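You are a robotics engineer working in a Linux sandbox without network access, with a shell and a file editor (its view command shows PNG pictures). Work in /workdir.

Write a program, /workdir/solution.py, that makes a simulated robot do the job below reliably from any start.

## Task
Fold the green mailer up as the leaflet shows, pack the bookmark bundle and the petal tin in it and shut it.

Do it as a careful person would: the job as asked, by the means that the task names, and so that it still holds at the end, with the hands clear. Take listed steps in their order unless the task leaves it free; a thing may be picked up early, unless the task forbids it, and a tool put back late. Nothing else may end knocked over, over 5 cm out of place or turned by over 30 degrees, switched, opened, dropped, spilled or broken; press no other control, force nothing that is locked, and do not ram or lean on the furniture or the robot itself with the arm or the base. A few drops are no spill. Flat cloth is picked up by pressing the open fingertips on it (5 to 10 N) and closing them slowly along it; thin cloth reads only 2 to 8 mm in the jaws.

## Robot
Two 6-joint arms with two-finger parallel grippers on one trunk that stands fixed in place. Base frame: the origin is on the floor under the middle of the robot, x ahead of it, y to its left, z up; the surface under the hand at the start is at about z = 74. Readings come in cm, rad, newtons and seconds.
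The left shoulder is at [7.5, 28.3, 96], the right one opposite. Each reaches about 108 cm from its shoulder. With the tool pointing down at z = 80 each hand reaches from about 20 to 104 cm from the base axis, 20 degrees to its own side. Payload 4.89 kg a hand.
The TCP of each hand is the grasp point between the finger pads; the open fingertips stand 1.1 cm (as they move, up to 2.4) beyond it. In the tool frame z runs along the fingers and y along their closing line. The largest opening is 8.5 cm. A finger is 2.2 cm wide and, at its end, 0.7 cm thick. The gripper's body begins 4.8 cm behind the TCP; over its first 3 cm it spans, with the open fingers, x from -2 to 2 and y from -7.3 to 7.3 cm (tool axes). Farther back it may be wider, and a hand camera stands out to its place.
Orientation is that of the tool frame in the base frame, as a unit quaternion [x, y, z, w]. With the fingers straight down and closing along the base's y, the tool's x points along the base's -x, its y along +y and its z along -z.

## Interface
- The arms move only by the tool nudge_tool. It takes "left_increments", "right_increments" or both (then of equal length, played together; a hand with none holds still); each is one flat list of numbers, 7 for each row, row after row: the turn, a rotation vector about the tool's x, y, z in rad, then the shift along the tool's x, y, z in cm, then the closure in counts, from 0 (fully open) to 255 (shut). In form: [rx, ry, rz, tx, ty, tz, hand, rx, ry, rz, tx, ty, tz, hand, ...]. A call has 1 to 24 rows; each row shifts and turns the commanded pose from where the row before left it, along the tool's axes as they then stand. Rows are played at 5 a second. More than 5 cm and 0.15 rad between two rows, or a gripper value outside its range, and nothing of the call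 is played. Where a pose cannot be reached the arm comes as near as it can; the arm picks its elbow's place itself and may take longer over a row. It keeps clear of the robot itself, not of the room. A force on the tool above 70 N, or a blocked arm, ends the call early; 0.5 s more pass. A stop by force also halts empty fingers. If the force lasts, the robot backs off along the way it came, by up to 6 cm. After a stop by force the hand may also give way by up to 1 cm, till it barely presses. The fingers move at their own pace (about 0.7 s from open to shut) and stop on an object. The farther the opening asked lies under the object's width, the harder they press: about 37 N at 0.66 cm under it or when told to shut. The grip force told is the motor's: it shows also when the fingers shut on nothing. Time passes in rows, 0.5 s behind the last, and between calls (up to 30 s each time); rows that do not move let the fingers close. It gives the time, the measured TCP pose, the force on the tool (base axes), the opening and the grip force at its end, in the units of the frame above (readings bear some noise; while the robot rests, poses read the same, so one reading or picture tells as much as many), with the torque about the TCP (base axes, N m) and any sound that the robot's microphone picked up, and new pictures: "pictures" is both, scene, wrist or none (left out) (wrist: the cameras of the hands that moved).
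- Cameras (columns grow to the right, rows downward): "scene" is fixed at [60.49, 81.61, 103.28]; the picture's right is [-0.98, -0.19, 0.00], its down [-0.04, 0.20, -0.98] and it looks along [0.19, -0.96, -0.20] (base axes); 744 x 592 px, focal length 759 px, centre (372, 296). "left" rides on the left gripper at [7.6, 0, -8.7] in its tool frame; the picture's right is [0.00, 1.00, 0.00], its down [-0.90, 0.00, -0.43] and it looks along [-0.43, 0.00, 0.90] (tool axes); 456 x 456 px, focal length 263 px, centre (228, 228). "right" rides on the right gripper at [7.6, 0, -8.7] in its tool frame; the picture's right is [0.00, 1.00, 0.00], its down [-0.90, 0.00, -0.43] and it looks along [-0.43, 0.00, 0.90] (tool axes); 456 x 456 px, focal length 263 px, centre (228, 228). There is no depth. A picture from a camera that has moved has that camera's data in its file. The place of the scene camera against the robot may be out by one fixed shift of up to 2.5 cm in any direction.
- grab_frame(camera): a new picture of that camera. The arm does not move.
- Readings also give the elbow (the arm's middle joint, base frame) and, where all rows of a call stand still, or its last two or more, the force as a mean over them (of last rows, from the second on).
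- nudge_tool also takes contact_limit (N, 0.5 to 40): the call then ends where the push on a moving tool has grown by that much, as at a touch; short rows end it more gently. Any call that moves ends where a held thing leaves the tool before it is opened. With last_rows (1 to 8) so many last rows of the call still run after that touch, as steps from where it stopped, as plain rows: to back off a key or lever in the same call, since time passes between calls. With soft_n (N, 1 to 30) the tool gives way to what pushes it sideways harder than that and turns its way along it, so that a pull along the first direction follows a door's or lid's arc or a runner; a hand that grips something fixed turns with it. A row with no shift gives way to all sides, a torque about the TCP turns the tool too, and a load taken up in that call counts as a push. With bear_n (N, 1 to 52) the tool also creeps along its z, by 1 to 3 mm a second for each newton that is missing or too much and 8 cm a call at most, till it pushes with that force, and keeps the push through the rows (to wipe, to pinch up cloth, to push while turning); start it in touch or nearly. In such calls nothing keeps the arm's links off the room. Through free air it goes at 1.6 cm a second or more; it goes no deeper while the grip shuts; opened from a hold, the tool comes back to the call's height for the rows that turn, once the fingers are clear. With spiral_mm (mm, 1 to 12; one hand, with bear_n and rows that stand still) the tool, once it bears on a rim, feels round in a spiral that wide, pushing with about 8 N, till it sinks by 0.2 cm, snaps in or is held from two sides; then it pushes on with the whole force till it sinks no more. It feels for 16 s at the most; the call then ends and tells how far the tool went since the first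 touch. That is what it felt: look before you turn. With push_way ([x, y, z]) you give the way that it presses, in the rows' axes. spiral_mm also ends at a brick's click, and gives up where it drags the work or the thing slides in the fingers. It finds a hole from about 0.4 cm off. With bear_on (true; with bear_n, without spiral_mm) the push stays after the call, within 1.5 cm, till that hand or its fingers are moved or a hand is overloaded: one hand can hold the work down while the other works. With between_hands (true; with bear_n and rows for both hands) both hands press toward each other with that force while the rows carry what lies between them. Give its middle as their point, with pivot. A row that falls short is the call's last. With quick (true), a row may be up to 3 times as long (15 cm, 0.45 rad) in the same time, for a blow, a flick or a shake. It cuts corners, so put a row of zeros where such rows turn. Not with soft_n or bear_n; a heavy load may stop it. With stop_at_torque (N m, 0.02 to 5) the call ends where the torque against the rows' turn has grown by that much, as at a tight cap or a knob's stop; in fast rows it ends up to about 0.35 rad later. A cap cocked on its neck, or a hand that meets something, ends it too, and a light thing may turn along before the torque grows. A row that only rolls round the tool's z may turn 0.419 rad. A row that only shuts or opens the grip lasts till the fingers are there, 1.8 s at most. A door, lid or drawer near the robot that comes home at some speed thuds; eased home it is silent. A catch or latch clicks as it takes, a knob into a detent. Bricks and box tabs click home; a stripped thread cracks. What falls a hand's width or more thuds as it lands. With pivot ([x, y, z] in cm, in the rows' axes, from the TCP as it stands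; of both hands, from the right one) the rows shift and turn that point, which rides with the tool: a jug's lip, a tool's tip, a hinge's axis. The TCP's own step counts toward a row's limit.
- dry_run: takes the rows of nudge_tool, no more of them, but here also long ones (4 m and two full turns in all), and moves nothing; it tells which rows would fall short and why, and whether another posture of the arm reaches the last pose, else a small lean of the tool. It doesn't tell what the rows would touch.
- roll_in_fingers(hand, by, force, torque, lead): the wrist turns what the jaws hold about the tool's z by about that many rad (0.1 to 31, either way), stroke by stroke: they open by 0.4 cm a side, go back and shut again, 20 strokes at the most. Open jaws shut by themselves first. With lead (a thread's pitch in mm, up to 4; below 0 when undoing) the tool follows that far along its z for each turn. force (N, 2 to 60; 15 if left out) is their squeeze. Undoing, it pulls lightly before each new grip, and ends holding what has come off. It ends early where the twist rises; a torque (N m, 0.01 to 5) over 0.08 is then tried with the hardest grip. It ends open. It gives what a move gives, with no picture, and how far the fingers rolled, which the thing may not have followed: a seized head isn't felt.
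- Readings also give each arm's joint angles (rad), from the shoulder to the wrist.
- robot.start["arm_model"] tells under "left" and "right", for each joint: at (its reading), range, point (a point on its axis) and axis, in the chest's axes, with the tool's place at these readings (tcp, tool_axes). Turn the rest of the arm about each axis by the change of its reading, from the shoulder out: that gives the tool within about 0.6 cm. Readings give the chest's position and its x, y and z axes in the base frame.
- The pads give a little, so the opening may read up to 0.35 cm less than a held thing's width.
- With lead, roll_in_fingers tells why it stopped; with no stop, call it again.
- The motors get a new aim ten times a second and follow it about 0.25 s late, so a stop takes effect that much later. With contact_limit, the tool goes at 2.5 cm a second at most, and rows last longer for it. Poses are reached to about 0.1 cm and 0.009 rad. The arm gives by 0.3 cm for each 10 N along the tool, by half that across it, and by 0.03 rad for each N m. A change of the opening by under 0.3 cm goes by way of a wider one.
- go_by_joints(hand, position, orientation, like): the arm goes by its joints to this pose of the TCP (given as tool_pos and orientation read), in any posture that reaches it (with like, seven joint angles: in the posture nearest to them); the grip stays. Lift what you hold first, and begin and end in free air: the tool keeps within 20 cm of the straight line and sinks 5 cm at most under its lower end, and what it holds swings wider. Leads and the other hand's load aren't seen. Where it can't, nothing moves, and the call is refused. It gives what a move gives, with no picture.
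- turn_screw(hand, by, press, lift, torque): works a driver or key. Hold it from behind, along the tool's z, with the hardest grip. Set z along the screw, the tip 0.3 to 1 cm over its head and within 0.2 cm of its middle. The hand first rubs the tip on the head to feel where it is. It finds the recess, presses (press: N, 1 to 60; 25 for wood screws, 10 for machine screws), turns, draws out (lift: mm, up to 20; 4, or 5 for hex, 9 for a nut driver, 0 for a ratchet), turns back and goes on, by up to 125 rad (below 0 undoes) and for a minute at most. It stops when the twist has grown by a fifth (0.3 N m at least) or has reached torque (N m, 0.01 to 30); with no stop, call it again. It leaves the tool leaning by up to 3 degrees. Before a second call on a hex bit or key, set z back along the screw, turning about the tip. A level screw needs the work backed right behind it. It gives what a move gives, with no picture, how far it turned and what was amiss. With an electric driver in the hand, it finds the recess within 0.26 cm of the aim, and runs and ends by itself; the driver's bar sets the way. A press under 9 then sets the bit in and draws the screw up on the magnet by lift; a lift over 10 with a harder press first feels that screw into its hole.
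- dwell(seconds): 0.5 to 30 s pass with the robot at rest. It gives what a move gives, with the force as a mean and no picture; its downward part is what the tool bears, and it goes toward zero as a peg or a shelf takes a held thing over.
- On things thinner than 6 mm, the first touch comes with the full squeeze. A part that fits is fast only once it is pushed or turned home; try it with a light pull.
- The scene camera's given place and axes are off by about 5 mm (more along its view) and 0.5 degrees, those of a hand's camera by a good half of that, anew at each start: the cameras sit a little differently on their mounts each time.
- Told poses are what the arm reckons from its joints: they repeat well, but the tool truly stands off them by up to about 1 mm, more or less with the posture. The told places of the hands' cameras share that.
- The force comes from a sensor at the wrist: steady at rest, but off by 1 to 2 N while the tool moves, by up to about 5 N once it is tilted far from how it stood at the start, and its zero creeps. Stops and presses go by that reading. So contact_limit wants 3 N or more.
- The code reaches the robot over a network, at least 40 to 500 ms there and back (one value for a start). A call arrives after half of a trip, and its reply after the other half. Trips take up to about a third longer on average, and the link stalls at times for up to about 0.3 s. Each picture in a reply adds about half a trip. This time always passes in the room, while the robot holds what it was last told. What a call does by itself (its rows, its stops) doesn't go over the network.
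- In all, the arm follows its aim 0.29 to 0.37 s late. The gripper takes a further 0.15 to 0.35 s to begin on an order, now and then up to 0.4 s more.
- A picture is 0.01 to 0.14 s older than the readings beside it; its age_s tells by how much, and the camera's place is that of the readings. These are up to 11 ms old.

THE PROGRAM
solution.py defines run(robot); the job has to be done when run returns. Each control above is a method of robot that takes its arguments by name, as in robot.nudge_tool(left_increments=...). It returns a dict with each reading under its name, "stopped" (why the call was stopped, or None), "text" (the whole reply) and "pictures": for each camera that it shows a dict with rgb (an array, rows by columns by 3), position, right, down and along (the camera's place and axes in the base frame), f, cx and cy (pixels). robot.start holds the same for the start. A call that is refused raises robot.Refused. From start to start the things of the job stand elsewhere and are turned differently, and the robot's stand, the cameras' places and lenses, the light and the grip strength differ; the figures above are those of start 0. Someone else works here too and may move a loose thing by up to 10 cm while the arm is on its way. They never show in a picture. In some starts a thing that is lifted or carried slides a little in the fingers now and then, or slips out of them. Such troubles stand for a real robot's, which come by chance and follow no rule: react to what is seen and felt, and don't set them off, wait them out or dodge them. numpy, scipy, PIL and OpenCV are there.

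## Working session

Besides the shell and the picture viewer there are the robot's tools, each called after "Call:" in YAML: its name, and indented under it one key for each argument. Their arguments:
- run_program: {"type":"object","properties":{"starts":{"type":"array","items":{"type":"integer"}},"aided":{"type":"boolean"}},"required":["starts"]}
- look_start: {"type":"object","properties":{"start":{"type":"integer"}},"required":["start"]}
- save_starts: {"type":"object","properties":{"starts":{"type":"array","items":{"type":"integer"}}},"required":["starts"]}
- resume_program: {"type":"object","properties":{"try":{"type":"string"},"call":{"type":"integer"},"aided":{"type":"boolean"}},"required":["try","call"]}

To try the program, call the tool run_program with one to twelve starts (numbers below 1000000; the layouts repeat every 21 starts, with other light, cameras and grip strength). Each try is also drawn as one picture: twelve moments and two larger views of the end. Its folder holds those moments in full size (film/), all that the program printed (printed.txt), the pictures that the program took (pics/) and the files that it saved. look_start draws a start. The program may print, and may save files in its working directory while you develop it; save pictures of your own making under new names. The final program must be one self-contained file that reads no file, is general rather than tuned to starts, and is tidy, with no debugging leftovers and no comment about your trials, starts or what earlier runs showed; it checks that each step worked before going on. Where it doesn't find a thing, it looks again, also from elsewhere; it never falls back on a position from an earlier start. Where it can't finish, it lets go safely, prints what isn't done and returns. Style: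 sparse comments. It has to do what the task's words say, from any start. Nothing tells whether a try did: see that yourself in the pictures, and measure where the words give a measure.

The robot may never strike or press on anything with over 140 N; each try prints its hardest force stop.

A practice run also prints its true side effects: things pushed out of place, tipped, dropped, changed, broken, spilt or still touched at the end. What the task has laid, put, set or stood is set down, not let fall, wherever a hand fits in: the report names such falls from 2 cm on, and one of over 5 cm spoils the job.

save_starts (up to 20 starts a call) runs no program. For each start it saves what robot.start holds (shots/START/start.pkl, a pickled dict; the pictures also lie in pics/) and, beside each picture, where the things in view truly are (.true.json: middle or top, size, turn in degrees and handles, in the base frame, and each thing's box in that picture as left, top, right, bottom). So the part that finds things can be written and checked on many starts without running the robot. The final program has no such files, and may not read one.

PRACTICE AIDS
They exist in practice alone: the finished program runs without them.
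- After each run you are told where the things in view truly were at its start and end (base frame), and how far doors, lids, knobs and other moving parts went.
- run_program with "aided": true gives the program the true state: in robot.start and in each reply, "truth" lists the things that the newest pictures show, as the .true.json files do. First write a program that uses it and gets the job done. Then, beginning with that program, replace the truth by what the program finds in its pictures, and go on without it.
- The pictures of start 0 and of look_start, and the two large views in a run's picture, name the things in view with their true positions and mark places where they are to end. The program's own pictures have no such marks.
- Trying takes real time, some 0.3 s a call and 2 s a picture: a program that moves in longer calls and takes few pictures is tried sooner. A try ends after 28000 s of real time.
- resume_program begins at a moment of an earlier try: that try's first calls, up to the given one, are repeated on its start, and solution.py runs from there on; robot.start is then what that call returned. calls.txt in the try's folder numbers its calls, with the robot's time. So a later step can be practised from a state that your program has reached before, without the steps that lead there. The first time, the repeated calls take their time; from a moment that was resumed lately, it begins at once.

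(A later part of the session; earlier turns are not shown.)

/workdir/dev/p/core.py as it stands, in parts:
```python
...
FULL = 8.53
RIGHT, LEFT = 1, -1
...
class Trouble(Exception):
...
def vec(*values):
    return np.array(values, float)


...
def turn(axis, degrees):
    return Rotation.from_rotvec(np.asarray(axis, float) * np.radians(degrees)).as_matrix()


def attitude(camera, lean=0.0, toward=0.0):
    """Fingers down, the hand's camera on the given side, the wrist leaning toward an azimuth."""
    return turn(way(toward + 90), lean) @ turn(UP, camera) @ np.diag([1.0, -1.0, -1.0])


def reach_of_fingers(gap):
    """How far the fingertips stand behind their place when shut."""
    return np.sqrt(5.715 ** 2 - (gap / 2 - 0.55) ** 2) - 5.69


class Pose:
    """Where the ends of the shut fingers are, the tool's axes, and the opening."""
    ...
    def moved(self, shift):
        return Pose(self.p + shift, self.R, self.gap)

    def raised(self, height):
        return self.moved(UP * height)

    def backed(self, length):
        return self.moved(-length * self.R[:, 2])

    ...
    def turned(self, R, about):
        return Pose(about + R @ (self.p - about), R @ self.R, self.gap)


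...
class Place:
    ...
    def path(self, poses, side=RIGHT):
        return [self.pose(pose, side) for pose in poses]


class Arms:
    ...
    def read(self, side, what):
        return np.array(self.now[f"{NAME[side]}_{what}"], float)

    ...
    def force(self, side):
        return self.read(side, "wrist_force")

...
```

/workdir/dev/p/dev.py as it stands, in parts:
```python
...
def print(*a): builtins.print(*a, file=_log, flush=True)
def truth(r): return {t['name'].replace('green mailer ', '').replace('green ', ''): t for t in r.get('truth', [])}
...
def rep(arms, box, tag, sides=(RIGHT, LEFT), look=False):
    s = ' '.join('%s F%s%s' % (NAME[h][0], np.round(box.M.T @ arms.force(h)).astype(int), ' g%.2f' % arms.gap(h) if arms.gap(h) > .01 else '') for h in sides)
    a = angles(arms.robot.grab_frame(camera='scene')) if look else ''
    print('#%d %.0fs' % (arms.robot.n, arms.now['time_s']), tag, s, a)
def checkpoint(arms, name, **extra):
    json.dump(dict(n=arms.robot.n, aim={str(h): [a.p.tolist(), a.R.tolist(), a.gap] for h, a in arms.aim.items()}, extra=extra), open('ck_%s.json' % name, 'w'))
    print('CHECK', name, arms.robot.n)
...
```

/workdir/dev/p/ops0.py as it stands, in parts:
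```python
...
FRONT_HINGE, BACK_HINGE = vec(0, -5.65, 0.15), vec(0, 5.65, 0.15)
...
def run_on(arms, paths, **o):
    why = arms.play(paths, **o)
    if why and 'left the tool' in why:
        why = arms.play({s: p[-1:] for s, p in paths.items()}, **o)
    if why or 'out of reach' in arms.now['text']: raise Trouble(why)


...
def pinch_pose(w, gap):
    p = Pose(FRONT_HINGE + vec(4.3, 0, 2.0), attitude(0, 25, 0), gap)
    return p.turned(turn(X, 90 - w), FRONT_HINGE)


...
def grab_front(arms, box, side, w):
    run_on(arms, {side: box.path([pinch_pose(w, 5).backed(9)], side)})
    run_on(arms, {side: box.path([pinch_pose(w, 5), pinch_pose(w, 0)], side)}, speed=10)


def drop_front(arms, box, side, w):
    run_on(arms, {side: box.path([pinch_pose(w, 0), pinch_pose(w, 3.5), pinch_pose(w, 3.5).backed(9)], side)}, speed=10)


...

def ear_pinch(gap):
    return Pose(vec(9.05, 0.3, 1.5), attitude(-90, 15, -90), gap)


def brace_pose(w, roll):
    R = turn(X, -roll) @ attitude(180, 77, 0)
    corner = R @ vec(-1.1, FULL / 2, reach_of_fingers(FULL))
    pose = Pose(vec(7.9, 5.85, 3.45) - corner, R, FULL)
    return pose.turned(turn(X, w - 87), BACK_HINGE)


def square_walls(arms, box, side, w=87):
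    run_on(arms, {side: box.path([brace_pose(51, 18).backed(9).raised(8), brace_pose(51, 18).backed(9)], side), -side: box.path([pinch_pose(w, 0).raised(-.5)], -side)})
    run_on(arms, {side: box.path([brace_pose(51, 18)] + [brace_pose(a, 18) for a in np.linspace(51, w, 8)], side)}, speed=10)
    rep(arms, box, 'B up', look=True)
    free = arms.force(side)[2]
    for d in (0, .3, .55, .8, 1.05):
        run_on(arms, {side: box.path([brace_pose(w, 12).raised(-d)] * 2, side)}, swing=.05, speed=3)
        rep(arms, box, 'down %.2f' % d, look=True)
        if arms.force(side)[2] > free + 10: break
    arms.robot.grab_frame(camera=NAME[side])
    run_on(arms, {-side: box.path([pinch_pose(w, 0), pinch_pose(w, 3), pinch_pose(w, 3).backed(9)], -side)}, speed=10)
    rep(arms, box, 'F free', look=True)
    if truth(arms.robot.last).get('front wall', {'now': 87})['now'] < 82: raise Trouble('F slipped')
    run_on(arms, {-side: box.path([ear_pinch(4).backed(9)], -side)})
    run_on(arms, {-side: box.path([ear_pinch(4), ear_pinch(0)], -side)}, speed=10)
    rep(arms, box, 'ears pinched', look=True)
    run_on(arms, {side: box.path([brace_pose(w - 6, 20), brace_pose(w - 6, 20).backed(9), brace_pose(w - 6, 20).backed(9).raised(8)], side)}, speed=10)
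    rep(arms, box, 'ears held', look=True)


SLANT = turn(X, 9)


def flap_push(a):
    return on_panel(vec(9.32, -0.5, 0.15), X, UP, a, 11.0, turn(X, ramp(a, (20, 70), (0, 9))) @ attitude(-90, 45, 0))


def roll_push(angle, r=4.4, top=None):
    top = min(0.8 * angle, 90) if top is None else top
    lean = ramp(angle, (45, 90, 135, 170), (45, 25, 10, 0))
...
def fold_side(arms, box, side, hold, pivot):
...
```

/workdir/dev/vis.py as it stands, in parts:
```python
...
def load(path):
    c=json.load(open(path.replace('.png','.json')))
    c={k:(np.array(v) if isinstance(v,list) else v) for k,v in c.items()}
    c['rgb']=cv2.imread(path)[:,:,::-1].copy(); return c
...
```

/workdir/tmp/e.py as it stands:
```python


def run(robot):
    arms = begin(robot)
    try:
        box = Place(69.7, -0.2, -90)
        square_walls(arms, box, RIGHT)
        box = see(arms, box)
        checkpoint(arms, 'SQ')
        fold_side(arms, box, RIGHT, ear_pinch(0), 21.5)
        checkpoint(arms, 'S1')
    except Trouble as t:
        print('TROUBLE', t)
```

```bash
cd /workdir/dev; python3 - <<'EOF'
s=open('p/ops0.py').read()
a=s.index('def ear_pinch'); b=s.index('SLANT = ')
s=s[:a]+'''def ear_pinch(gap):
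    return Pose(vec(9.08, 0.95, 0.82), attitude(-90, 28, -90), gap)


def brace_pose(w, roll):
    R = turn(X, -roll) @ attitude(180, 77, 0)
    corner = R @ vec(-1.1, FULL / 2, reach_of_fingers(FULL))
    pose = Pose(vec(7.9, 6.28, 3.3) - corner, R, FULL)
    return pose.turned(turn(X, w - 79), BACK_HINGE)


def check(arms, name, lo, hi):
    t = truth(arms.robot.last).get(name)
    if t and not lo <= t['now'] <= hi: raise Trouble(name)


def square_walls(arms, box, side):
    run_on(arms, {side: box.path([brace_pose(50, 19).backed(9).raised(8), brace_pose(50, 19).backed(9)], side), -side: box.path([pinch_pose(92, 0).raised(-.5)], -side)})
    run_on(arms, {side: box.path([brace_pose(a, 19) for a in np.linspace(50, 79, 8)], side)}, speed=10)
    free = arms.force(side)[2]
    for d in (0.3, .6, .85, 1.1, 1.35):
        brace = brace_pose(79, 12).raised(-d)
        run_on(arms, {side: box.path([brace] * 2, side)}, swing=.05, speed=3)
        rep(arms, box, 'down %.2f' % d)
        if arms.force(side)[2] > free + 9: break
    rep(arms, box, 'braced', look=True)
    run_on(arms, {-side: box.path([pinch_pose(92, 0), pinch_pose(92, 3), pinch_pose(92, 3).backed(9)], -side)}, speed=10)
    rep(arms, box, 'F free', look=True)
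    check(arms, 'front wall', 86, 95)
    run_on(arms, {-side: box.path([ear_pinch(2.6).backed(9)], -side)})
    run_on(arms, {-side: box.path([ear_pinch(2.6).raised(.8), ear_pinch(2.6).raised(-.6)], -side)}, speed=8)
    rep(arms, box, 'pinned', look=True)
    checkpoint(arms, 'pin')
    run_on(arms, {side: box.path([brace.moved(vec(0, -.48, .15))] * 2, side)}, speed=1.5)
    rep(arms, box, 'eased', look=True)
    run_on(arms, {-side: box.path([ear_pinch(0).raised(-.6)] * 3, -side)})
    rep(arms, box, 'ears pinched', look=True)
    run_on(arms, {side: box.path([brace_pose(76, 20), brace_pose(76, 20).backed(9), brace_pose(76, 20).backed(9).raised(8)], side)}, speed=10)
    rep(arms, box, 'ears held', look=True)
    check(arms, 'front wall', 83, 90); check(arms, 'back wall', 83, 90)


'''+s[b:]
open('p/ops0.py','w').write(s)
EOF
./mk "core dev ops0" tmp/e.py 019 E2;  python3 mock.py 69.7 -.2 -90
```

```text
resume 019_start4 70
  call 71 left+right 24 rows: sing 0.36
  call 72 left+right 2 rows: sing 0.36
  call 73 right 12 rows: sing 0.25
  call 74 right 4 rows: sing 0.24
  call 75 right 2 rows: low 0.7 sing 0.24
  call 76 right 2 rows: low 0.4 sing 0.24
  call 77 right 2 rows: low 0.2 sing 0.24
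  call 78 right 2 rows: low -0.1 sing 0.24
  call 85 right 3 rows: low -0.0 sing 0.24
  call 89 right 11 rows: sing 0.25
  call 92 left+right 20 rows: sing 0.36
calls 107 time 49
```

Call:
resume_program:
  try: "019_start4"
  call: 70
  aided: true

```text
start 4: the program ran to its end; ended at 205 s after 18 calls; force stops 0; side effects: gift mailer is still touched; gift mailer left front ear is still touched; gift mailer left back ear is still touched; gift mailer left side is still touched; picture: runs/028_start4/film.png
truly, at the start (base frame, cm): green mailer middle [71.0, -3.9, 74.1], turned -75.0 degrees; bookmark bundle middle [91.1, 27.3, 74.8], turned -129.0 degrees; green mailer inside top [71.4, -3.8, 74.3], turned -75.0 degrees; petal tin middle [95.1, -18.8, 74.9], turned -4.0 degrees; green mailer right front ear middle [65.9, -17.2, 74.1], turned to -0.0 degrees (shut 90.0, open 0.0); green mailer front wall middle [62.7, -6.2, 74.1], turned to 0.0 degrees (shut 90.0, open 0.0); green mailer right outer wall middle [74.2, -15.8, 74.1], turned to -0.0 degrees (shut 90.0, open 0.0); green mailer right wall top middle [75.0, -18.9, 74.1], turned to 0.0 degrees (shut 90.0, open 0.0); green mailer right inner wall middle [75.9, -21.9, 74.1], turned to 0.0 degrees (shut 90.0, open 0.0); green mailer right back ear middle [82.1, -12.8, 74.1], turned to 0.0 degrees (shut 90.0, open 0.0); green mailer left front ear middle [59.8, 4.9, 74.1], turned to -0.0 degrees (shut 90.0, open 0.0); green mailer back wall middle [79.2, -1.7, 74.1], turned to -0.0 degrees (shut 90.0, open 0.0); green mailer left inner wall middle [66.1, 14.1, 74.1], turned to 0.0 degrees (shut 90.0, open 0.0); green mailer left outer wall middle [67.7, 7.9, 74.1],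 turned to -0.0 degrees (shut 90.0, open 0.0); green mailer left wall top middle [66.9, 11.0, 74.1], turned to 0.0 degrees (shut 90.0, open 0.0); green mailer left back ear middle [76.1, 9.3, 74.1], turned to 0.0 degrees (shut 90.0, open 0.0)
truly, at the end (base frame, cm): green mailer middle [69.6, -0.2, 74.1], turned -91.0 degrees; bookmark bundle middle [91.1, 27.3, 74.8], turned -129.0 degrees; green mailer inside top [70.0, -0.2, 74.3], turned -91.0 degrees; petal tin middle [95.1, -18.8, 74.9], turned -4.0 degrees; green mailer left front ear middle [66.7, 8.8, 76.8], turned to 89.6 degrees (shut 90.0, open 0.0); green mailer left back ear middle [73.4, 8.7, 77.3], turned to 89.3 degrees (shut 90.0, open 0.0); green mailer left outer wall middle [69.8, 12.0, 74.1], turned to 0.0 degrees (shut 90.0, open 0.0); green mailer left wall top middle [69.8, 15.3, 74.2], turned to 0.0 degrees (shut 90.0, open 0.0); green mailer right lid wing middle [77.1, -10.7, 85.4], turned to 0.2 degrees (shut 90.0, open 0.0); green mailer left inner wall middle [69.9, 18.4, 74.2], turned to -0.0 degrees (shut 90.0, open 0.0); green mailer front wall middle [64.0, -0.1, 77.0], turned to 92.4 degrees (shut 90.0, open 0.0); green mailer back wall middle [75.7, -0.3, 77.0], turned to 79.7 degrees (shut 90.0, open 0.0); green mailer left lid wing middle [77.4, 10.0, 85.4], turned to 0.1 degrees (shut 90.0, open 0.0); green mailer lid middle [77.2, -0.4, 85.3], turned to 0.2 degrees (shut 90.0, open 0.0); green mailer right back ear middle [73.1, -9.6, 77.3], turned to 83.5 degrees (shut 90.0, open 0.0); green mailer right inner wall middle [69.2, -18.9, 74.2], turned to -0.0 degrees (shut 90.0, open 0.0)
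truly, parts that move: green mailer right front ear turns from 90 (shut) to 0 (open) degrees: -0 at the start, -0 to 86.3 on the way, 83.7 at the end; green mailer front wall turns from 90 (shut) to 0 (open) degrees: 0 at the start, 0 to 92.4 on the way, 92.4 at the end; green mailer right outer wall turns from 90 (shut) to 0 (open) degrees: -0 at the start, -0 to 0.2 on the way, 0.2 at the end; green mailer right wall top turns from 90 (shut) to 0 (open) degrees: 0 at the start, 0 to 0 on the way, -0 at the end; green mailer right inner wall turns from 90 (shut) to 0 (open) degrees: 0 at the start, 0 to 0 on the way, -0 at the end; green mailer right back ear turns from 90 (shut) to 0 (open) degrees: 0 at the start, 0 to 83.5 on the way, 83.5 at the end; green mailer left front ear turns from 90 (shut) to 0 (open) degrees: -0 at the start, -0 to 89.6 on the way, 89.6 at the end; green mailer back wall turns from 90 (shut) to 0 (open) degrees: -0 at the start, -0 to 79.7 on the way, 79.7 at the end
```

```bash
cd /workdir; dev/last 260
```

```text
#74 187s down 0.30 r F[1 3 -2] g8.51 l F[-1 -1 7] g0.26 
#75 188s down 0.60 r F[2 3 2] g8.51 l F[0 -1 7] g0.26 
#76 189s down 0.85 r F[0 4 8] g8.51 l F[0 0 6] g0.26 
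#77 189s braced r F[0 4 8] g8.51 l F[0 0 6] g0.26 M 69.7 -0.2 0.0 -90 t0 | BW=77 FW=92 LBE=85 LFE=85 RBE=84 RFE=86
#79 192s F free r F[0 3 8] g8.51 l F[-1 0 -1] g3.00 M 69.7 -0.2 0.1 -90 t0 | BW=77 FW=92 LBE=85 LFE=85 RBE=84 RFE=86
#82 198s pinned r F[0 4 6] g8.51 l F[-2 -1 16] g2.64 M 69.7 -0.2 0.0 -90 t0 | BW=77 FW=92 LBE=85 LFE=85 RBE=84 RFE=86
CHECK pin 82
#84 199s eased r F[2 7 4] g8.55 l F[-1 -1 15] g2.64 M 69.6 -0.2 0.0 -91 t0 | BW=79 FW=92 LBE=85 LFE=85 RBE=84 RFE=83
#86 201s ears pinched r F[2 6 4] g8.55 l F[-1 0 15] g0.33 M 69.6 -0.2 0.0 -91 t0 | BW=80 FW=92 LBE=89 LFE=90 RBE=84 RFE=84
#88 205s ears held r F[0 0 -4] g8.51 l F[-1 0 15] g0.33 M 69.6 -0.2 0.0 -91 t0 | BW=80 FW=92 LBE=89 LFE=90 RBE=84
TROUBLE front wall
```

```bash
cd /workdir/dev; python3 - <<'EOF'
s=open('p/ops0.py').read()
s=s.replace('vec(7.9, 6.28, 3.3)','vec(7.9, 5.76, 3.3)').replace('turn(X, w - 79)','turn(X, w - 87)').replace('np.linspace(50, 79, 8)','np.linspace(50, 87, 8)').replace('brace_pose(79, 12)','brace_pose(87, 12)')
s=s.replace('''    checkpoint(arms, 'pin')
    run_on(arms, {side: box.path([brace.moved(vec(0, -.48, .15))] * 2, side)}, speed=1.5)
    rep(arms, box, 'eased', look=True)
''','').replace('brace_pose(76, 20)','brace_pose(82, 20)')
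s=s.replace('''    check(arms, 'front wall', 83, 90); check''','''    checkpoint(arms, 'ears')
    grab_front(arms, box, side, 92)
    rep(arms, box, 'F pinched', look=True)
    for w in (88, 86):
        run_on(arms, {side: box.path([pinch_pose(w, 0)] * 2, side)}, swing=.04)
        rep(arms, box, 'F to %d' % w, look=True)
    drop_front(arms, box, side, 86)
    rep(arms, box, 'F free', look=True)
    check(arms, 'front wall', 83, 90); check''')
s=s.replace("fold_side(arms, box, RIGHT, ear_pinch(0), 21.5)","")
open('p/ops0.py','w').write(s)
EOF
./mk "core dev ops0" tmp/e.py 019 E2;  python3 mock.py 69.7 -.2 -90 | grep -v sing
```

```text
resume 019_start4 70
calls 115 time 62
```

Call:
resume_program:
  try: "019_start4"
  call: 70
  aided: true

```text
start 4: the program ran to its end; ended at 243 s after 43 calls; force stops 0; side effects: gift mailer left front ear is still touched; gift mailer left back ear is still touched; gift mailer right side is still touched; gift mailer right inner is still touched; picture: runs/029_start4/film.png
truly, at the start (base frame, cm): green mailer middle [71.0, -3.9, 74.1], turned -75.0 degrees; bookmark bundle middle [91.1, 27.3, 74.8], turned -129.0 degrees; green mailer inside top [71.4, -3.8, 74.3], turned -75.0 degrees; petal tin middle [95.1, -18.8, 74.9], turned -4.0 degrees; green mailer right front ear middle [65.9, -17.2, 74.1], turned to -0.0 degrees (shut 90.0, open 0.0); green mailer front wall middle [62.7, -6.2, 74.1], turned to 0.0 degrees (shut 90.0, open 0.0); green mailer right outer wall middle [74.2, -15.8, 74.1], turned to -0.0 degrees (shut 90.0, open 0.0); green mailer right wall top middle [75.0, -18.9, 74.1], turned to 0.0 degrees (shut 90.0, open 0.0); green mailer right inner wall middle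 [75.9, -21.9, 74.1], turned to 0.0 degrees (shut 90.0, open 0.0); green mailer right back ear middle [82.1, -12.8, 74.1], turned to 0.0 degrees (shut 90.0, open 0.0); green mailer left front ear middle [59.8, 4.9, 74.1], turned to -0.0 degrees (shut 90.0, open 0.0); green mailer back wall middle [79.2, -1.7, 74.1], turned to -0.0 degrees (shut 90.0, open 0.0); green mailer left inner wall middle [66.1, 14.1, 74.1], turned to 0.0 degrees (shut 90.0, open 0.0); green mailer left outer wall middle [67.7, 7.9, 74.1], turned to -0.0 degrees (shut 90.0, open 0.0); green mailer left wall top middle [66.9, 11.0, 74.1], turned to 0.0 degrees (shut 90.0, open 0.0); green mailer left back ear middle [76.1, 9.3, 74.1], turned to 0.0 degrees (shut 90.0, open 0.0)
truly, at the end (base frame, cm): green mailer middle [69.7, -0.2, 74.2], turned -90.0 degrees; bookmark bundle middle [91.1, 27.3, 74.8], turned -129.0 degrees; green mailer inside top [70.1, -0.2, 74.3], turned -90.0 degrees; petal tin middle [95.1, -18.8, 74.9], turned -4.0 degrees; green mailer right inner wall middle [69.7, -8.9, 77.2], turned to 99.7 degrees (shut 90.0, open 0.0); green mailer right outer wall middle [69.7, -9.5, 77.1], turned to 89.7 degrees (shut 90.0, open 0.0); green mailer right wall top middle [69.7, -9.2, 80.0], turned to 80.7 degrees (shut 90.0, open 0.0); green mailer right front ear middle [66.4, -9.2, 77.1], turned to 89.5 degrees (shut 90.0, open 0.0); green mailer left front ear middle [66.3, 8.8, 77.1], turned to 89.9 degrees (shut 90.0, open 0.0); green mailer left back ear middle [73.0, 8.8, 77.0], turned to 89.9 degrees (shut 90.0, open 0.0); green mailer right back ear middle [73.0, -9.2, 77.0], turned to 89.5 degrees (shut 90.0, open 0.0); green mailer left outer wall middle [69.7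, 12.1, 74.2], turned to 0.0 degrees (shut 90.0, open 0.0); green mailer left wall top middle [69.7, 15.3, 74.2], turned to 0.4 degrees (shut 90.0, open 0.0); green mailer left inner wall middle [69.7, 18.5, 74.2], turned to 0.2 degrees (shut 90.0, open 0.0); green mailer right lid wing middle [75.9, -10.5, 85.5], turned to 0.2 degrees (shut 90.0, open 0.0); green mailer front wall middle [63.8, -0.2, 77.0], turned to 86.2 degrees (shut 90.0, open 0.0)
truly, parts that move: green mailer right front ear turns from 90 (shut) to 0 (open) degrees: -0 at the start, -0 to 89.8 on the way, 89.5 at the end; green mailer front wall turns from 90 (shut) to 0 (open) degrees: 0 at the start, 0 to 92.4 on the way, 86.2 at the end; green mailer right outer wall turns from 90 (shut) to 0 (open) degrees: -0 at the start, -0 to 90.3 on the way, 89.7 at the end; green mailer right wall top turns from 90 (shut) to 0 (open) degrees: 0 at the start, 0 to 98.4 on the way, 80.7 at the end; green mailer right inner wall turns from 90 (shut) to 0 (open) degrees: 0 at the start, 0 to 105.9 on the way, 99.7 at the end; green mailer right back ear turns from 90 (shut) to 0 (open) degrees: 0 at the start, 0 to 89.8 on the way, 89.5 at the end; green mailer left front ear turns from 90 (shut) to 0 (open) degrees: -0 at the start, -0 to 90.8 on the way, 89.9 at the end; green mailer back wall turns from 90 (shut) to 0 (open) degrees: -0 at the start, -0 to 88.2 on the way, 87.6 at the end
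```

```bash
cd /workdir; dev/last 260
```

```text
#74 187s down 0.30 r F[2 5 1] g8.51 l F[-2 -2 7] g0.33 
#75 188s down 0.60 r F[2 5 9] g8.51 l F[-1 -1 6] g0.26 
#76 188s braced r F[2 5 9] g8.51 l F[-1 -1 6] g0.26 M 69.7 -0.2 0.0 -90 t0 | BW=87 FW=92 LBE=85 LFE=85 RBE=84 RFE=86
#78 191s F free r F[2 5 8] g8.51 l F[-1 1 -1] g3.00 M 69.7 -0.2 0.0 -90 t0 | BW=87 FW=92 LBE=85 LFE=85 RBE=84 RFE=87
#81 197s pinned r F[2 4 7] g8.51 l F[-1 -2 15] g2.61 M 69.7 -0.2 0.0 -90 t0 | BW=87 FW=92 LBE=85 LFE=85 RBE=84 RFE=87
#83 199s ears pinched r F[0 4 8] g8.51 l F[1 -2 14] g0.26 M 69.7 -0.2 0.0 -90 t0 | BW=87 FW=92 LBE=90 LFE=91 RBE=84 RFE=87
#85 202s ears held r F[0 1 -4] g8.51 l F[1 -1 15] g0.26 M 69.7 -0.2 0.1 -90 t0 | BW=88 FW=92 LBE=90 LFE=90 RBE=84
CHECK ears 85
#89 214s F pinched r F[-1 1 -1] g0.26 l F[0 -1 15] g0.26 M 69.7 -0.2 0.1 -90 t0 | BW=88 FW=92 LBE=90 LFE=90 RBE=84 RFE=86
#91 215s F to 88 r F[-2 1 -1] g0.33 l F[1 -1 15] g0.26 M 69.7 -0.2 0.1 -90 t0 | BW=88 FW=89 LBE=90 LFE=90 RBE=84 RFE=86
#93 216s F to 86 r F[-1 1 -2] g0.33 l F[1 -1 15] g0.26 M 69.7 -0.2 0.1 -90 t0 | BW=88 FW=87 LBE=90 LFE=90 RBE=84 RFE=86
#95 219s F free r F[1 1 -2] g3.46 l F[1 0 15] g0.26 M 69.7 -0.2 0.1 -90 t0 | BW=88 FW=87 LBE=90 LFE=90 RBE=84 RFE=86
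 #96 look M 69.7 -0.2 0.1 -90 t0 | BW=88 FW=87 LBE=90 LFE=90 RBE=84 RFE=86
CHECK SQ 96
#98 224s lifted r F[0 1 -3] l F[0 1 0] g0.26 M 69.6 0.0 1.8 -90 t5 | BW=87 FW=86 LBE=90 LFE=90
#102 230s flap r F[2 1 -4] l F[-1 1 11] g0.26 M 69.7 -0.1 0.1 -90 t0 | BW=88 FW=87 LBE=91 LFE=91 RFE=89 RIW=5 ROW=86 RWT=6
CHECK up1 102
#104 233s roll 90 r F[0 0 0] g6.11 l F[-1 1 10] g0.26 M 69.6 -0.1 0.0 -90 t0 | FW=87 LBE=91 LFE=91 RBE=90 RFE=90 RIW=12 ROW=90 RWT=76
#106 236s roll 135 r F[1 1 2] g4.49 l F[-1 2 10] g0.26 M 69.6 -0.1 0.0 -90 t0 | FW=87 LBE=91 LFE=91 RBE=89 RFE=89 RIW=33 ROW=88 RWT=98
 #107 NOTE stopped in row 5 (right hand): the held thing left the tool; the commanded pose is now the measured one
#109 240s roll 165 r F[-3 0 0] g2.38 l F[4 0 2] g0.26 M 69.7 -0.3 0.0 -90 t0 | FW=86 LBE=90 LFE=90 RBE=89 RFE=89 RIW=63 ROW=89 RWT=97
#111 242s roll 180 r F[2 2 4] g0.96 l F[1 0 3] g0.33 M 69.7 -0.2 0.0 -90 t0 | FW=86 LBE=90 LFE=90 RBE=90 RFE=90 RIW=100 ROW=90 RWT=80
 #112 NOTE heard: click, click
#113 243s squeezed r F[-1 2 4] g0.96 l F[1 0 3] g0.26 M 69.7 -0.2 0.0 -90 t0 | FW=86 LBE=90 LFE=90 RBE=90 RFE=90 RIW=100 ROW=90 RWT=81
CHECK S1 113
```

```bash
cd /workdir; python3 - <<'EOF'
import json,glob,numpy as np
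for s in range(21):
    T={}
    for f in glob.glob(f'shots/{s}/pics/*.true.json'):
        d=json.load(open(f)); d=d if isinstance(d,list) else d.get('things',d)
        for t in d: T[t['name']]=t
    o=''
    for n in ('bookmark bundle','petal tin'):
        t=T.get(n)
        if t:
            c=t['centre']; o+=' %s (%.0f,%.0f) yaw %4d dL %.0f dR %.0f size %s |'%(n[:4],c[0],c[1],t['yaw'],np.hypot(c[0]-6,c[1]-42),np.hypot(c[0]-6,c[1]+42),t.get('size'))
    print(s,o, [k for k in T if 'mailer' not in k and k not in('bookmark bundle','petal tin')])
EOF
```

```text
0  book (74,26) yaw -166 dL 70 dR 97 size [13.0, 4.5, 1.7] | peta (87,-25) yaw -115 dL 105 dR 83 size [5.2, 5.2, 1.9] | []
1  book (87,32) yaw  -32 dL 81 dR 110 size [13.0, 4.5, 1.7] | peta (93,-31) yaw  129 dL 114 dR 88 size [5.2, 5.2, 1.9] | []
2  book (101,22) yaw -113 dL 97 dR 114 size [13.0, 4.5, 1.7] | peta (75,-39) yaw  134 dL 106 dR 69 size [5.2, 5.2, 1.9] | []
3  book (80,24) yaw   62 dL 76 dR 99 size [13.0, 4.5, 1.7] | peta (75,-43) yaw   10 dL 110 dR 69 size [5.2, 5.2, 1.9] | []
4  book (91,27) yaw -129 dL 86 dR 110 size [13.0, 4.5, 1.7] | peta (95,-19) yaw   -4 dL 108 dR 92 size [5.2, 5.2, 1.9] | []
5  book (74,38) yaw   67 dL 68 dR 105 size [13.0, 4.5, 1.7] | peta (73,-31) yaw  110 dL 99 dR 68 size [5.2, 5.2, 1.9] | []
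6  book (85,19) yaw -160 dL 82 dR 100 size [13.0, 4.5, 1.7] | peta (77,-38) yaw   -7 dL 107 dR 71 size [5.2, 5.2, 1.9] | []
7  book (96,-27) yaw   56 dL 113 dR 91 size [13.0, 4.5, 1.7] | peta (42,-60) yaw -129 dL 108 dR 40 size [5.2, 5.2, 1.9] | []
8  book (81,26) yaw  -36 dL 77 dR 101 size [13.0, 4.5, 1.7] | peta (68,-38) yaw   56 dL 101 dR 62 size [5.2, 5.2, 1.9] | []
9  book (69,30) yaw   18 dL 64 dR 96 size [13.0, 4.5, 1.7] | peta (76,-26) yaw  119 dL 98 dR 72 size [5.2, 5.2, 1.9] | []
10  book (82,33) yaw  116 dL 76 dR 106 size [13.0, 4.5, 1.7] | peta (91,-36) yaw   38 dL 116 dR 85 size [5.2, 5.2, 1.9] | []
11  book (93,25) yaw  -15 dL 89 dR 110 size [13.0, 4.5, 1.7] | peta (83,-31) yaw -135 dL 106 dR 77 size [5.2, 5.2, 1.9] | []
12  book (81,29) yaw -153 dL 76 dR 103 size [13.0, 4.5, 1.7] | peta (80,-47) yaw  -95 dL 116 dR 74 size [5.2, 5.2, 1.9] | []
13  book (73,19) yaw    1 dL 71 dR 91 size [13.0, 4.5, 1.7] | peta (72,-46) yaw  -90 dL 110 dR 67 size [5.2, 5.2, 1.9] | []
14  book (93,31) yaw   65 dL 87 dR 113 size [13.0, 4.5, 1.7] | peta (77,-24) yaw -168 dL 97 dR 73 size [5.2, 5.2, 1.9] | []
15  book (91,17) yaw  -65 dL 89 dR 104 size [13.0, 4.5, 1.7] | peta (89,-32) yaw   55 dL 111 dR 84 size [5.2, 5.2, 1.9] | []
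16  book (90,27) yaw    2 dL 86 dR 109 size [13.0, 4.5, 1.7] | peta (102,-31) yaw  178 dL 121 dR 97 size [5.2, 5.2, 1.9] | []
17  book (92,28) yaw  113 dL 87 dR 111 size [13.0, 4.5, 1.7] | peta (100,-28) yaw  -10 dL 118 dR 95 size [5.2, 5.2, 1.9] | []
18  book (80,32) yaw -143 dL 74 dR 104 size [13.0, 4.5, 1.7] | peta (81,-24) yaw   85 dL 100 dR 77 size [5.2, 5.2, 1.9] | []
19  book (86,28) yaw  -77 dL 81 dR 106 size [13.0, 4.5, 1.7] | peta (73,-30) yaw  -31 dL 98 dR 68 size [5.2, 5.2, 1.9] | []
20  book (83,24) yaw  104 dL 79 dR 101 size [13.0, 4.5, 1.7] | peta (69,-43) yaw   23 dL 105 dR 63 size [5.2, 5.2, 1.9] | []
```

```bash
cd /workdir; ls; ls dev dev/p tmp | head -120; cat dev/p/core.py
```

```text
__pycache__
dev
pics
runs
shots
solution.py
start0
tmp
dev:
base0.py
last
mk
mock.py
p
vis.py

dev/p:
core.py
dev.py
ops0.py

tmp:
a.png
ck_B.json
ck_C.json
ck_E1.json
ck_E2.json
ck_F.json
ck_S1.json
ck_SQ.json
ck_T.json
ck_ears.json
ck_pin.json
ck_up-1.json
ck_up1.json
e.py
log.txt
mos.py
scenes.png
top.py
import cv2
import numpy as np
from scipy.spatial.transform import Rotation

TABLE = 74.0
TIP = 2.4
FULL = 8.53
RIGHT, LEFT = 1, -1
NAME = {RIGHT: "right", LEFT: "left"}
UP = np.array([0.0, 0.0, 1.0])


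class Trouble(Exception):
    pass


def vec(*values):
    return np.array(values, float)


def unit(v):
    return v / np.linalg.norm(v)


def cos(degrees):
    return np.cos(np.radians(degrees))


def sin(degrees):
    return np.sin(np.radians(degrees))


def wrap(degrees):
    return (degrees + 180) % 360 - 180


def way(azimuth):
    return vec(cos(azimuth), sin(azimuth), 0)


def azimuth(v):
    return np.degrees(np.arctan2(v[1], v[0]))


def turn(axis, degrees):
    return Rotation.from_rotvec(np.asarray(axis, float) * np.radians(degrees)).as_matrix()


def attitude(camera, lean=0.0, toward=0.0):
    """Fingers down, the hand's camera on the given side, the wrist leaning toward an azimuth."""
    return turn(way(toward + 90), lean) @ turn(UP, camera) @ np.diag([1.0, -1.0, -1.0])


def reach_of_fingers(gap):
    """How far the fingertips stand behind their place when shut."""
    return np.sqrt(5.715 ** 2 - (gap / 2 - 0.55) ** 2) - 5.69


class Pose:
    """Where the ends of the shut fingers are, the tool's axes, and the opening."""

    def __init__(self, p, R, gap=0.0):
        self.p, self.R, self.gap = np.asarray(p, float), R, gap

    @property
    def tcp(self):
        return self.p - TIP * self.R[:, 2]

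    def moved(self, shift):
        return Pose(self.p + shift, self.R, self.gap)

    def raised(self, height):
        return self.moved(UP * height)

    def backed(self, length):
        return self.moved(-length * self.R[:, 2])

    def opened(self, gap):
        return Pose(self.p, self.R, gap)

    def turned(self, R, about):
        return Pose(about + R @ (self.p - about), R @ self.R, self.gap)


def touching(point, push, R, gap=0.0):
    """The pose in which the fingertips, pushing along push, just touch a face at point."""
    n = R.T @ unit(push)
    ahead = reach_of_fingers(gap)
    corners = [vec(x, y * (gap / 2 + thick), ahead - back)
               for x in (-1, 1) for y in (-1, 1) for thick, back in ((0.6, 0.05), (1.2, 0.7))]
    lead = max(c @ n for c in corners)
    return Pose(point - lead * unit(push), R, gap)


class Place:
    """The mailer's frame on the table: x to its right side, y to its lid."""

    def __init__(self, x, y, yaw):
        self.o, self.yaw, self.M = vec(x, y, TABLE), yaw, turn(UP, yaw)

    def point(self, p):
        return self.o + np.asarray(p, float) @ self.M.T

    def local(self, p):
        return (p - self.o) @ self.M

    def pose(self, pose, side=RIGHT):
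        """A pose of this frame in the base frame; mirrored for the left side."""
        mirror = np.diag([side, 1.0, 1.0])
        return Pose(self.point(mirror @ pose.p), self.M @ mirror @ pose.R @ np.diag([1.0, side, 1.0]), pose.gap)

    def path(self, poses, side=RIGHT):
        return [self.pose(pose, side) for pose in poses]


class Arms:
    def __init__(self, robot):
        self.robot, self.now = robot, robot.start
        self.aim = {side: self.measured(side, FULL) for side in NAME}

    def read(self, side, what):
        return np.array(self.now[f"{NAME[side]}_{what}"], float)

    def measured(self, side, gap=None):
        R = Rotation.from_quat(self.read(side, "orientation")).as_matrix()
        return Pose(self.read(side, "tool_pos") + TIP * R[:, 2], R, self.gap(side) if gap is None else gap)

    def gap(self, side):
        return float(self.read(side, "finger_gap"))

    def force(self, side):
        return self.read(side, "wrist_force")

    @staticmethod
    def lean_and_heading(side, pose):
        """The heading is counted so that the wrist's last joint never has to pass its stop."""
        up = -pose.R[:, 2]
        axis = np.cross(UP, up)
        lean = axis / max(np.linalg.norm(axis), 1e-9) * np.arccos(np.clip(up[2], -1, 1))
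        heading = azimuth(Rotation.from_rotvec(-lean).apply(pose.R[:, 0]))
        out = pose.p + 26.6 * up - vec(6, -42 * side, 0)
        middle = azimuth(out) - side * np.degrees(np.arcsin(13.3 / max(np.hypot(*out[:2]), 20))) + 180
        return lean, middle + wrap(heading - middle)

    def steps(self, side, path, stride, swing):
        out, a = [], self.aim[side]
        for b in path:
            (lean_a, head_a), (lean_b, head_b) = self.lean_and_heading(side, a), self.lean_and_heading(side, b)
            if abs(wrap(head_b - head_a)) < 20:
                head_b = head_a + wrap(head_b - head_a)
            angle = np.hypot(np.linalg.norm(lean_b - lean_a), np.radians(head_b - head_a))
            n = max(1, int(np.ceil(max(np.linalg.norm(b.p - a.p) / stride, angle / swing) - 1e-6)))
            for t in np.arange(1, n + 1) / n:
                R = Rotation.from_rotvec(lean_a + t * (lean_b - lean_a)).as_matrix()
                out.append(Pose(a.p + t * (b.p - a.p), R @ attitude(head_a + t * (head_b - head_a)), b.gap))
            a = b
        return out

    def rows(self, side, steps):
        out, a = [], self.aim[side]
        for b in steps:
            out += [*Rotation.from_matrix(a.R.T @ b.R).as_rotvec(), *(a.R.T @ (b.tcp - a.tcp)),
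                    round(255 * np.clip(1 - b.gap / FULL, 0, 1))]
            a = b
        return [float(v) for v in out]

    def play(self, paths, speed=18.0, swing=0.12, **options):
        """Moves the hands along their paths together. Gives why it was stopped, if it was."""
        plan = {side: self.steps(side, path, speed / 5, swing) for side, path in paths.items()}
        n = max(map(len, plan.values()))
        plan = {side: steps + steps[-1:] * (n - len(steps)) for side, steps in plan.items()}
        for i in range(0, n, 24):
            part = {side: steps[i:i + 24] for side, steps in plan.items()}
            rows = {f"{NAME[side]}_increments": self.rows(side, steps) for side, steps in part.items()}
            self.now = self.robot.nudge_tool(**rows, **options)
            why = self.now["stopped"]
            for side, steps in part.items():
                self.aim[side] = self.measured(side, steps[-1].gap) if why else steps[-1]
            if why:
                return why
        return None

    def go(self, side, *path, **options):
        return self.play({side: list(path)}, **options)
```

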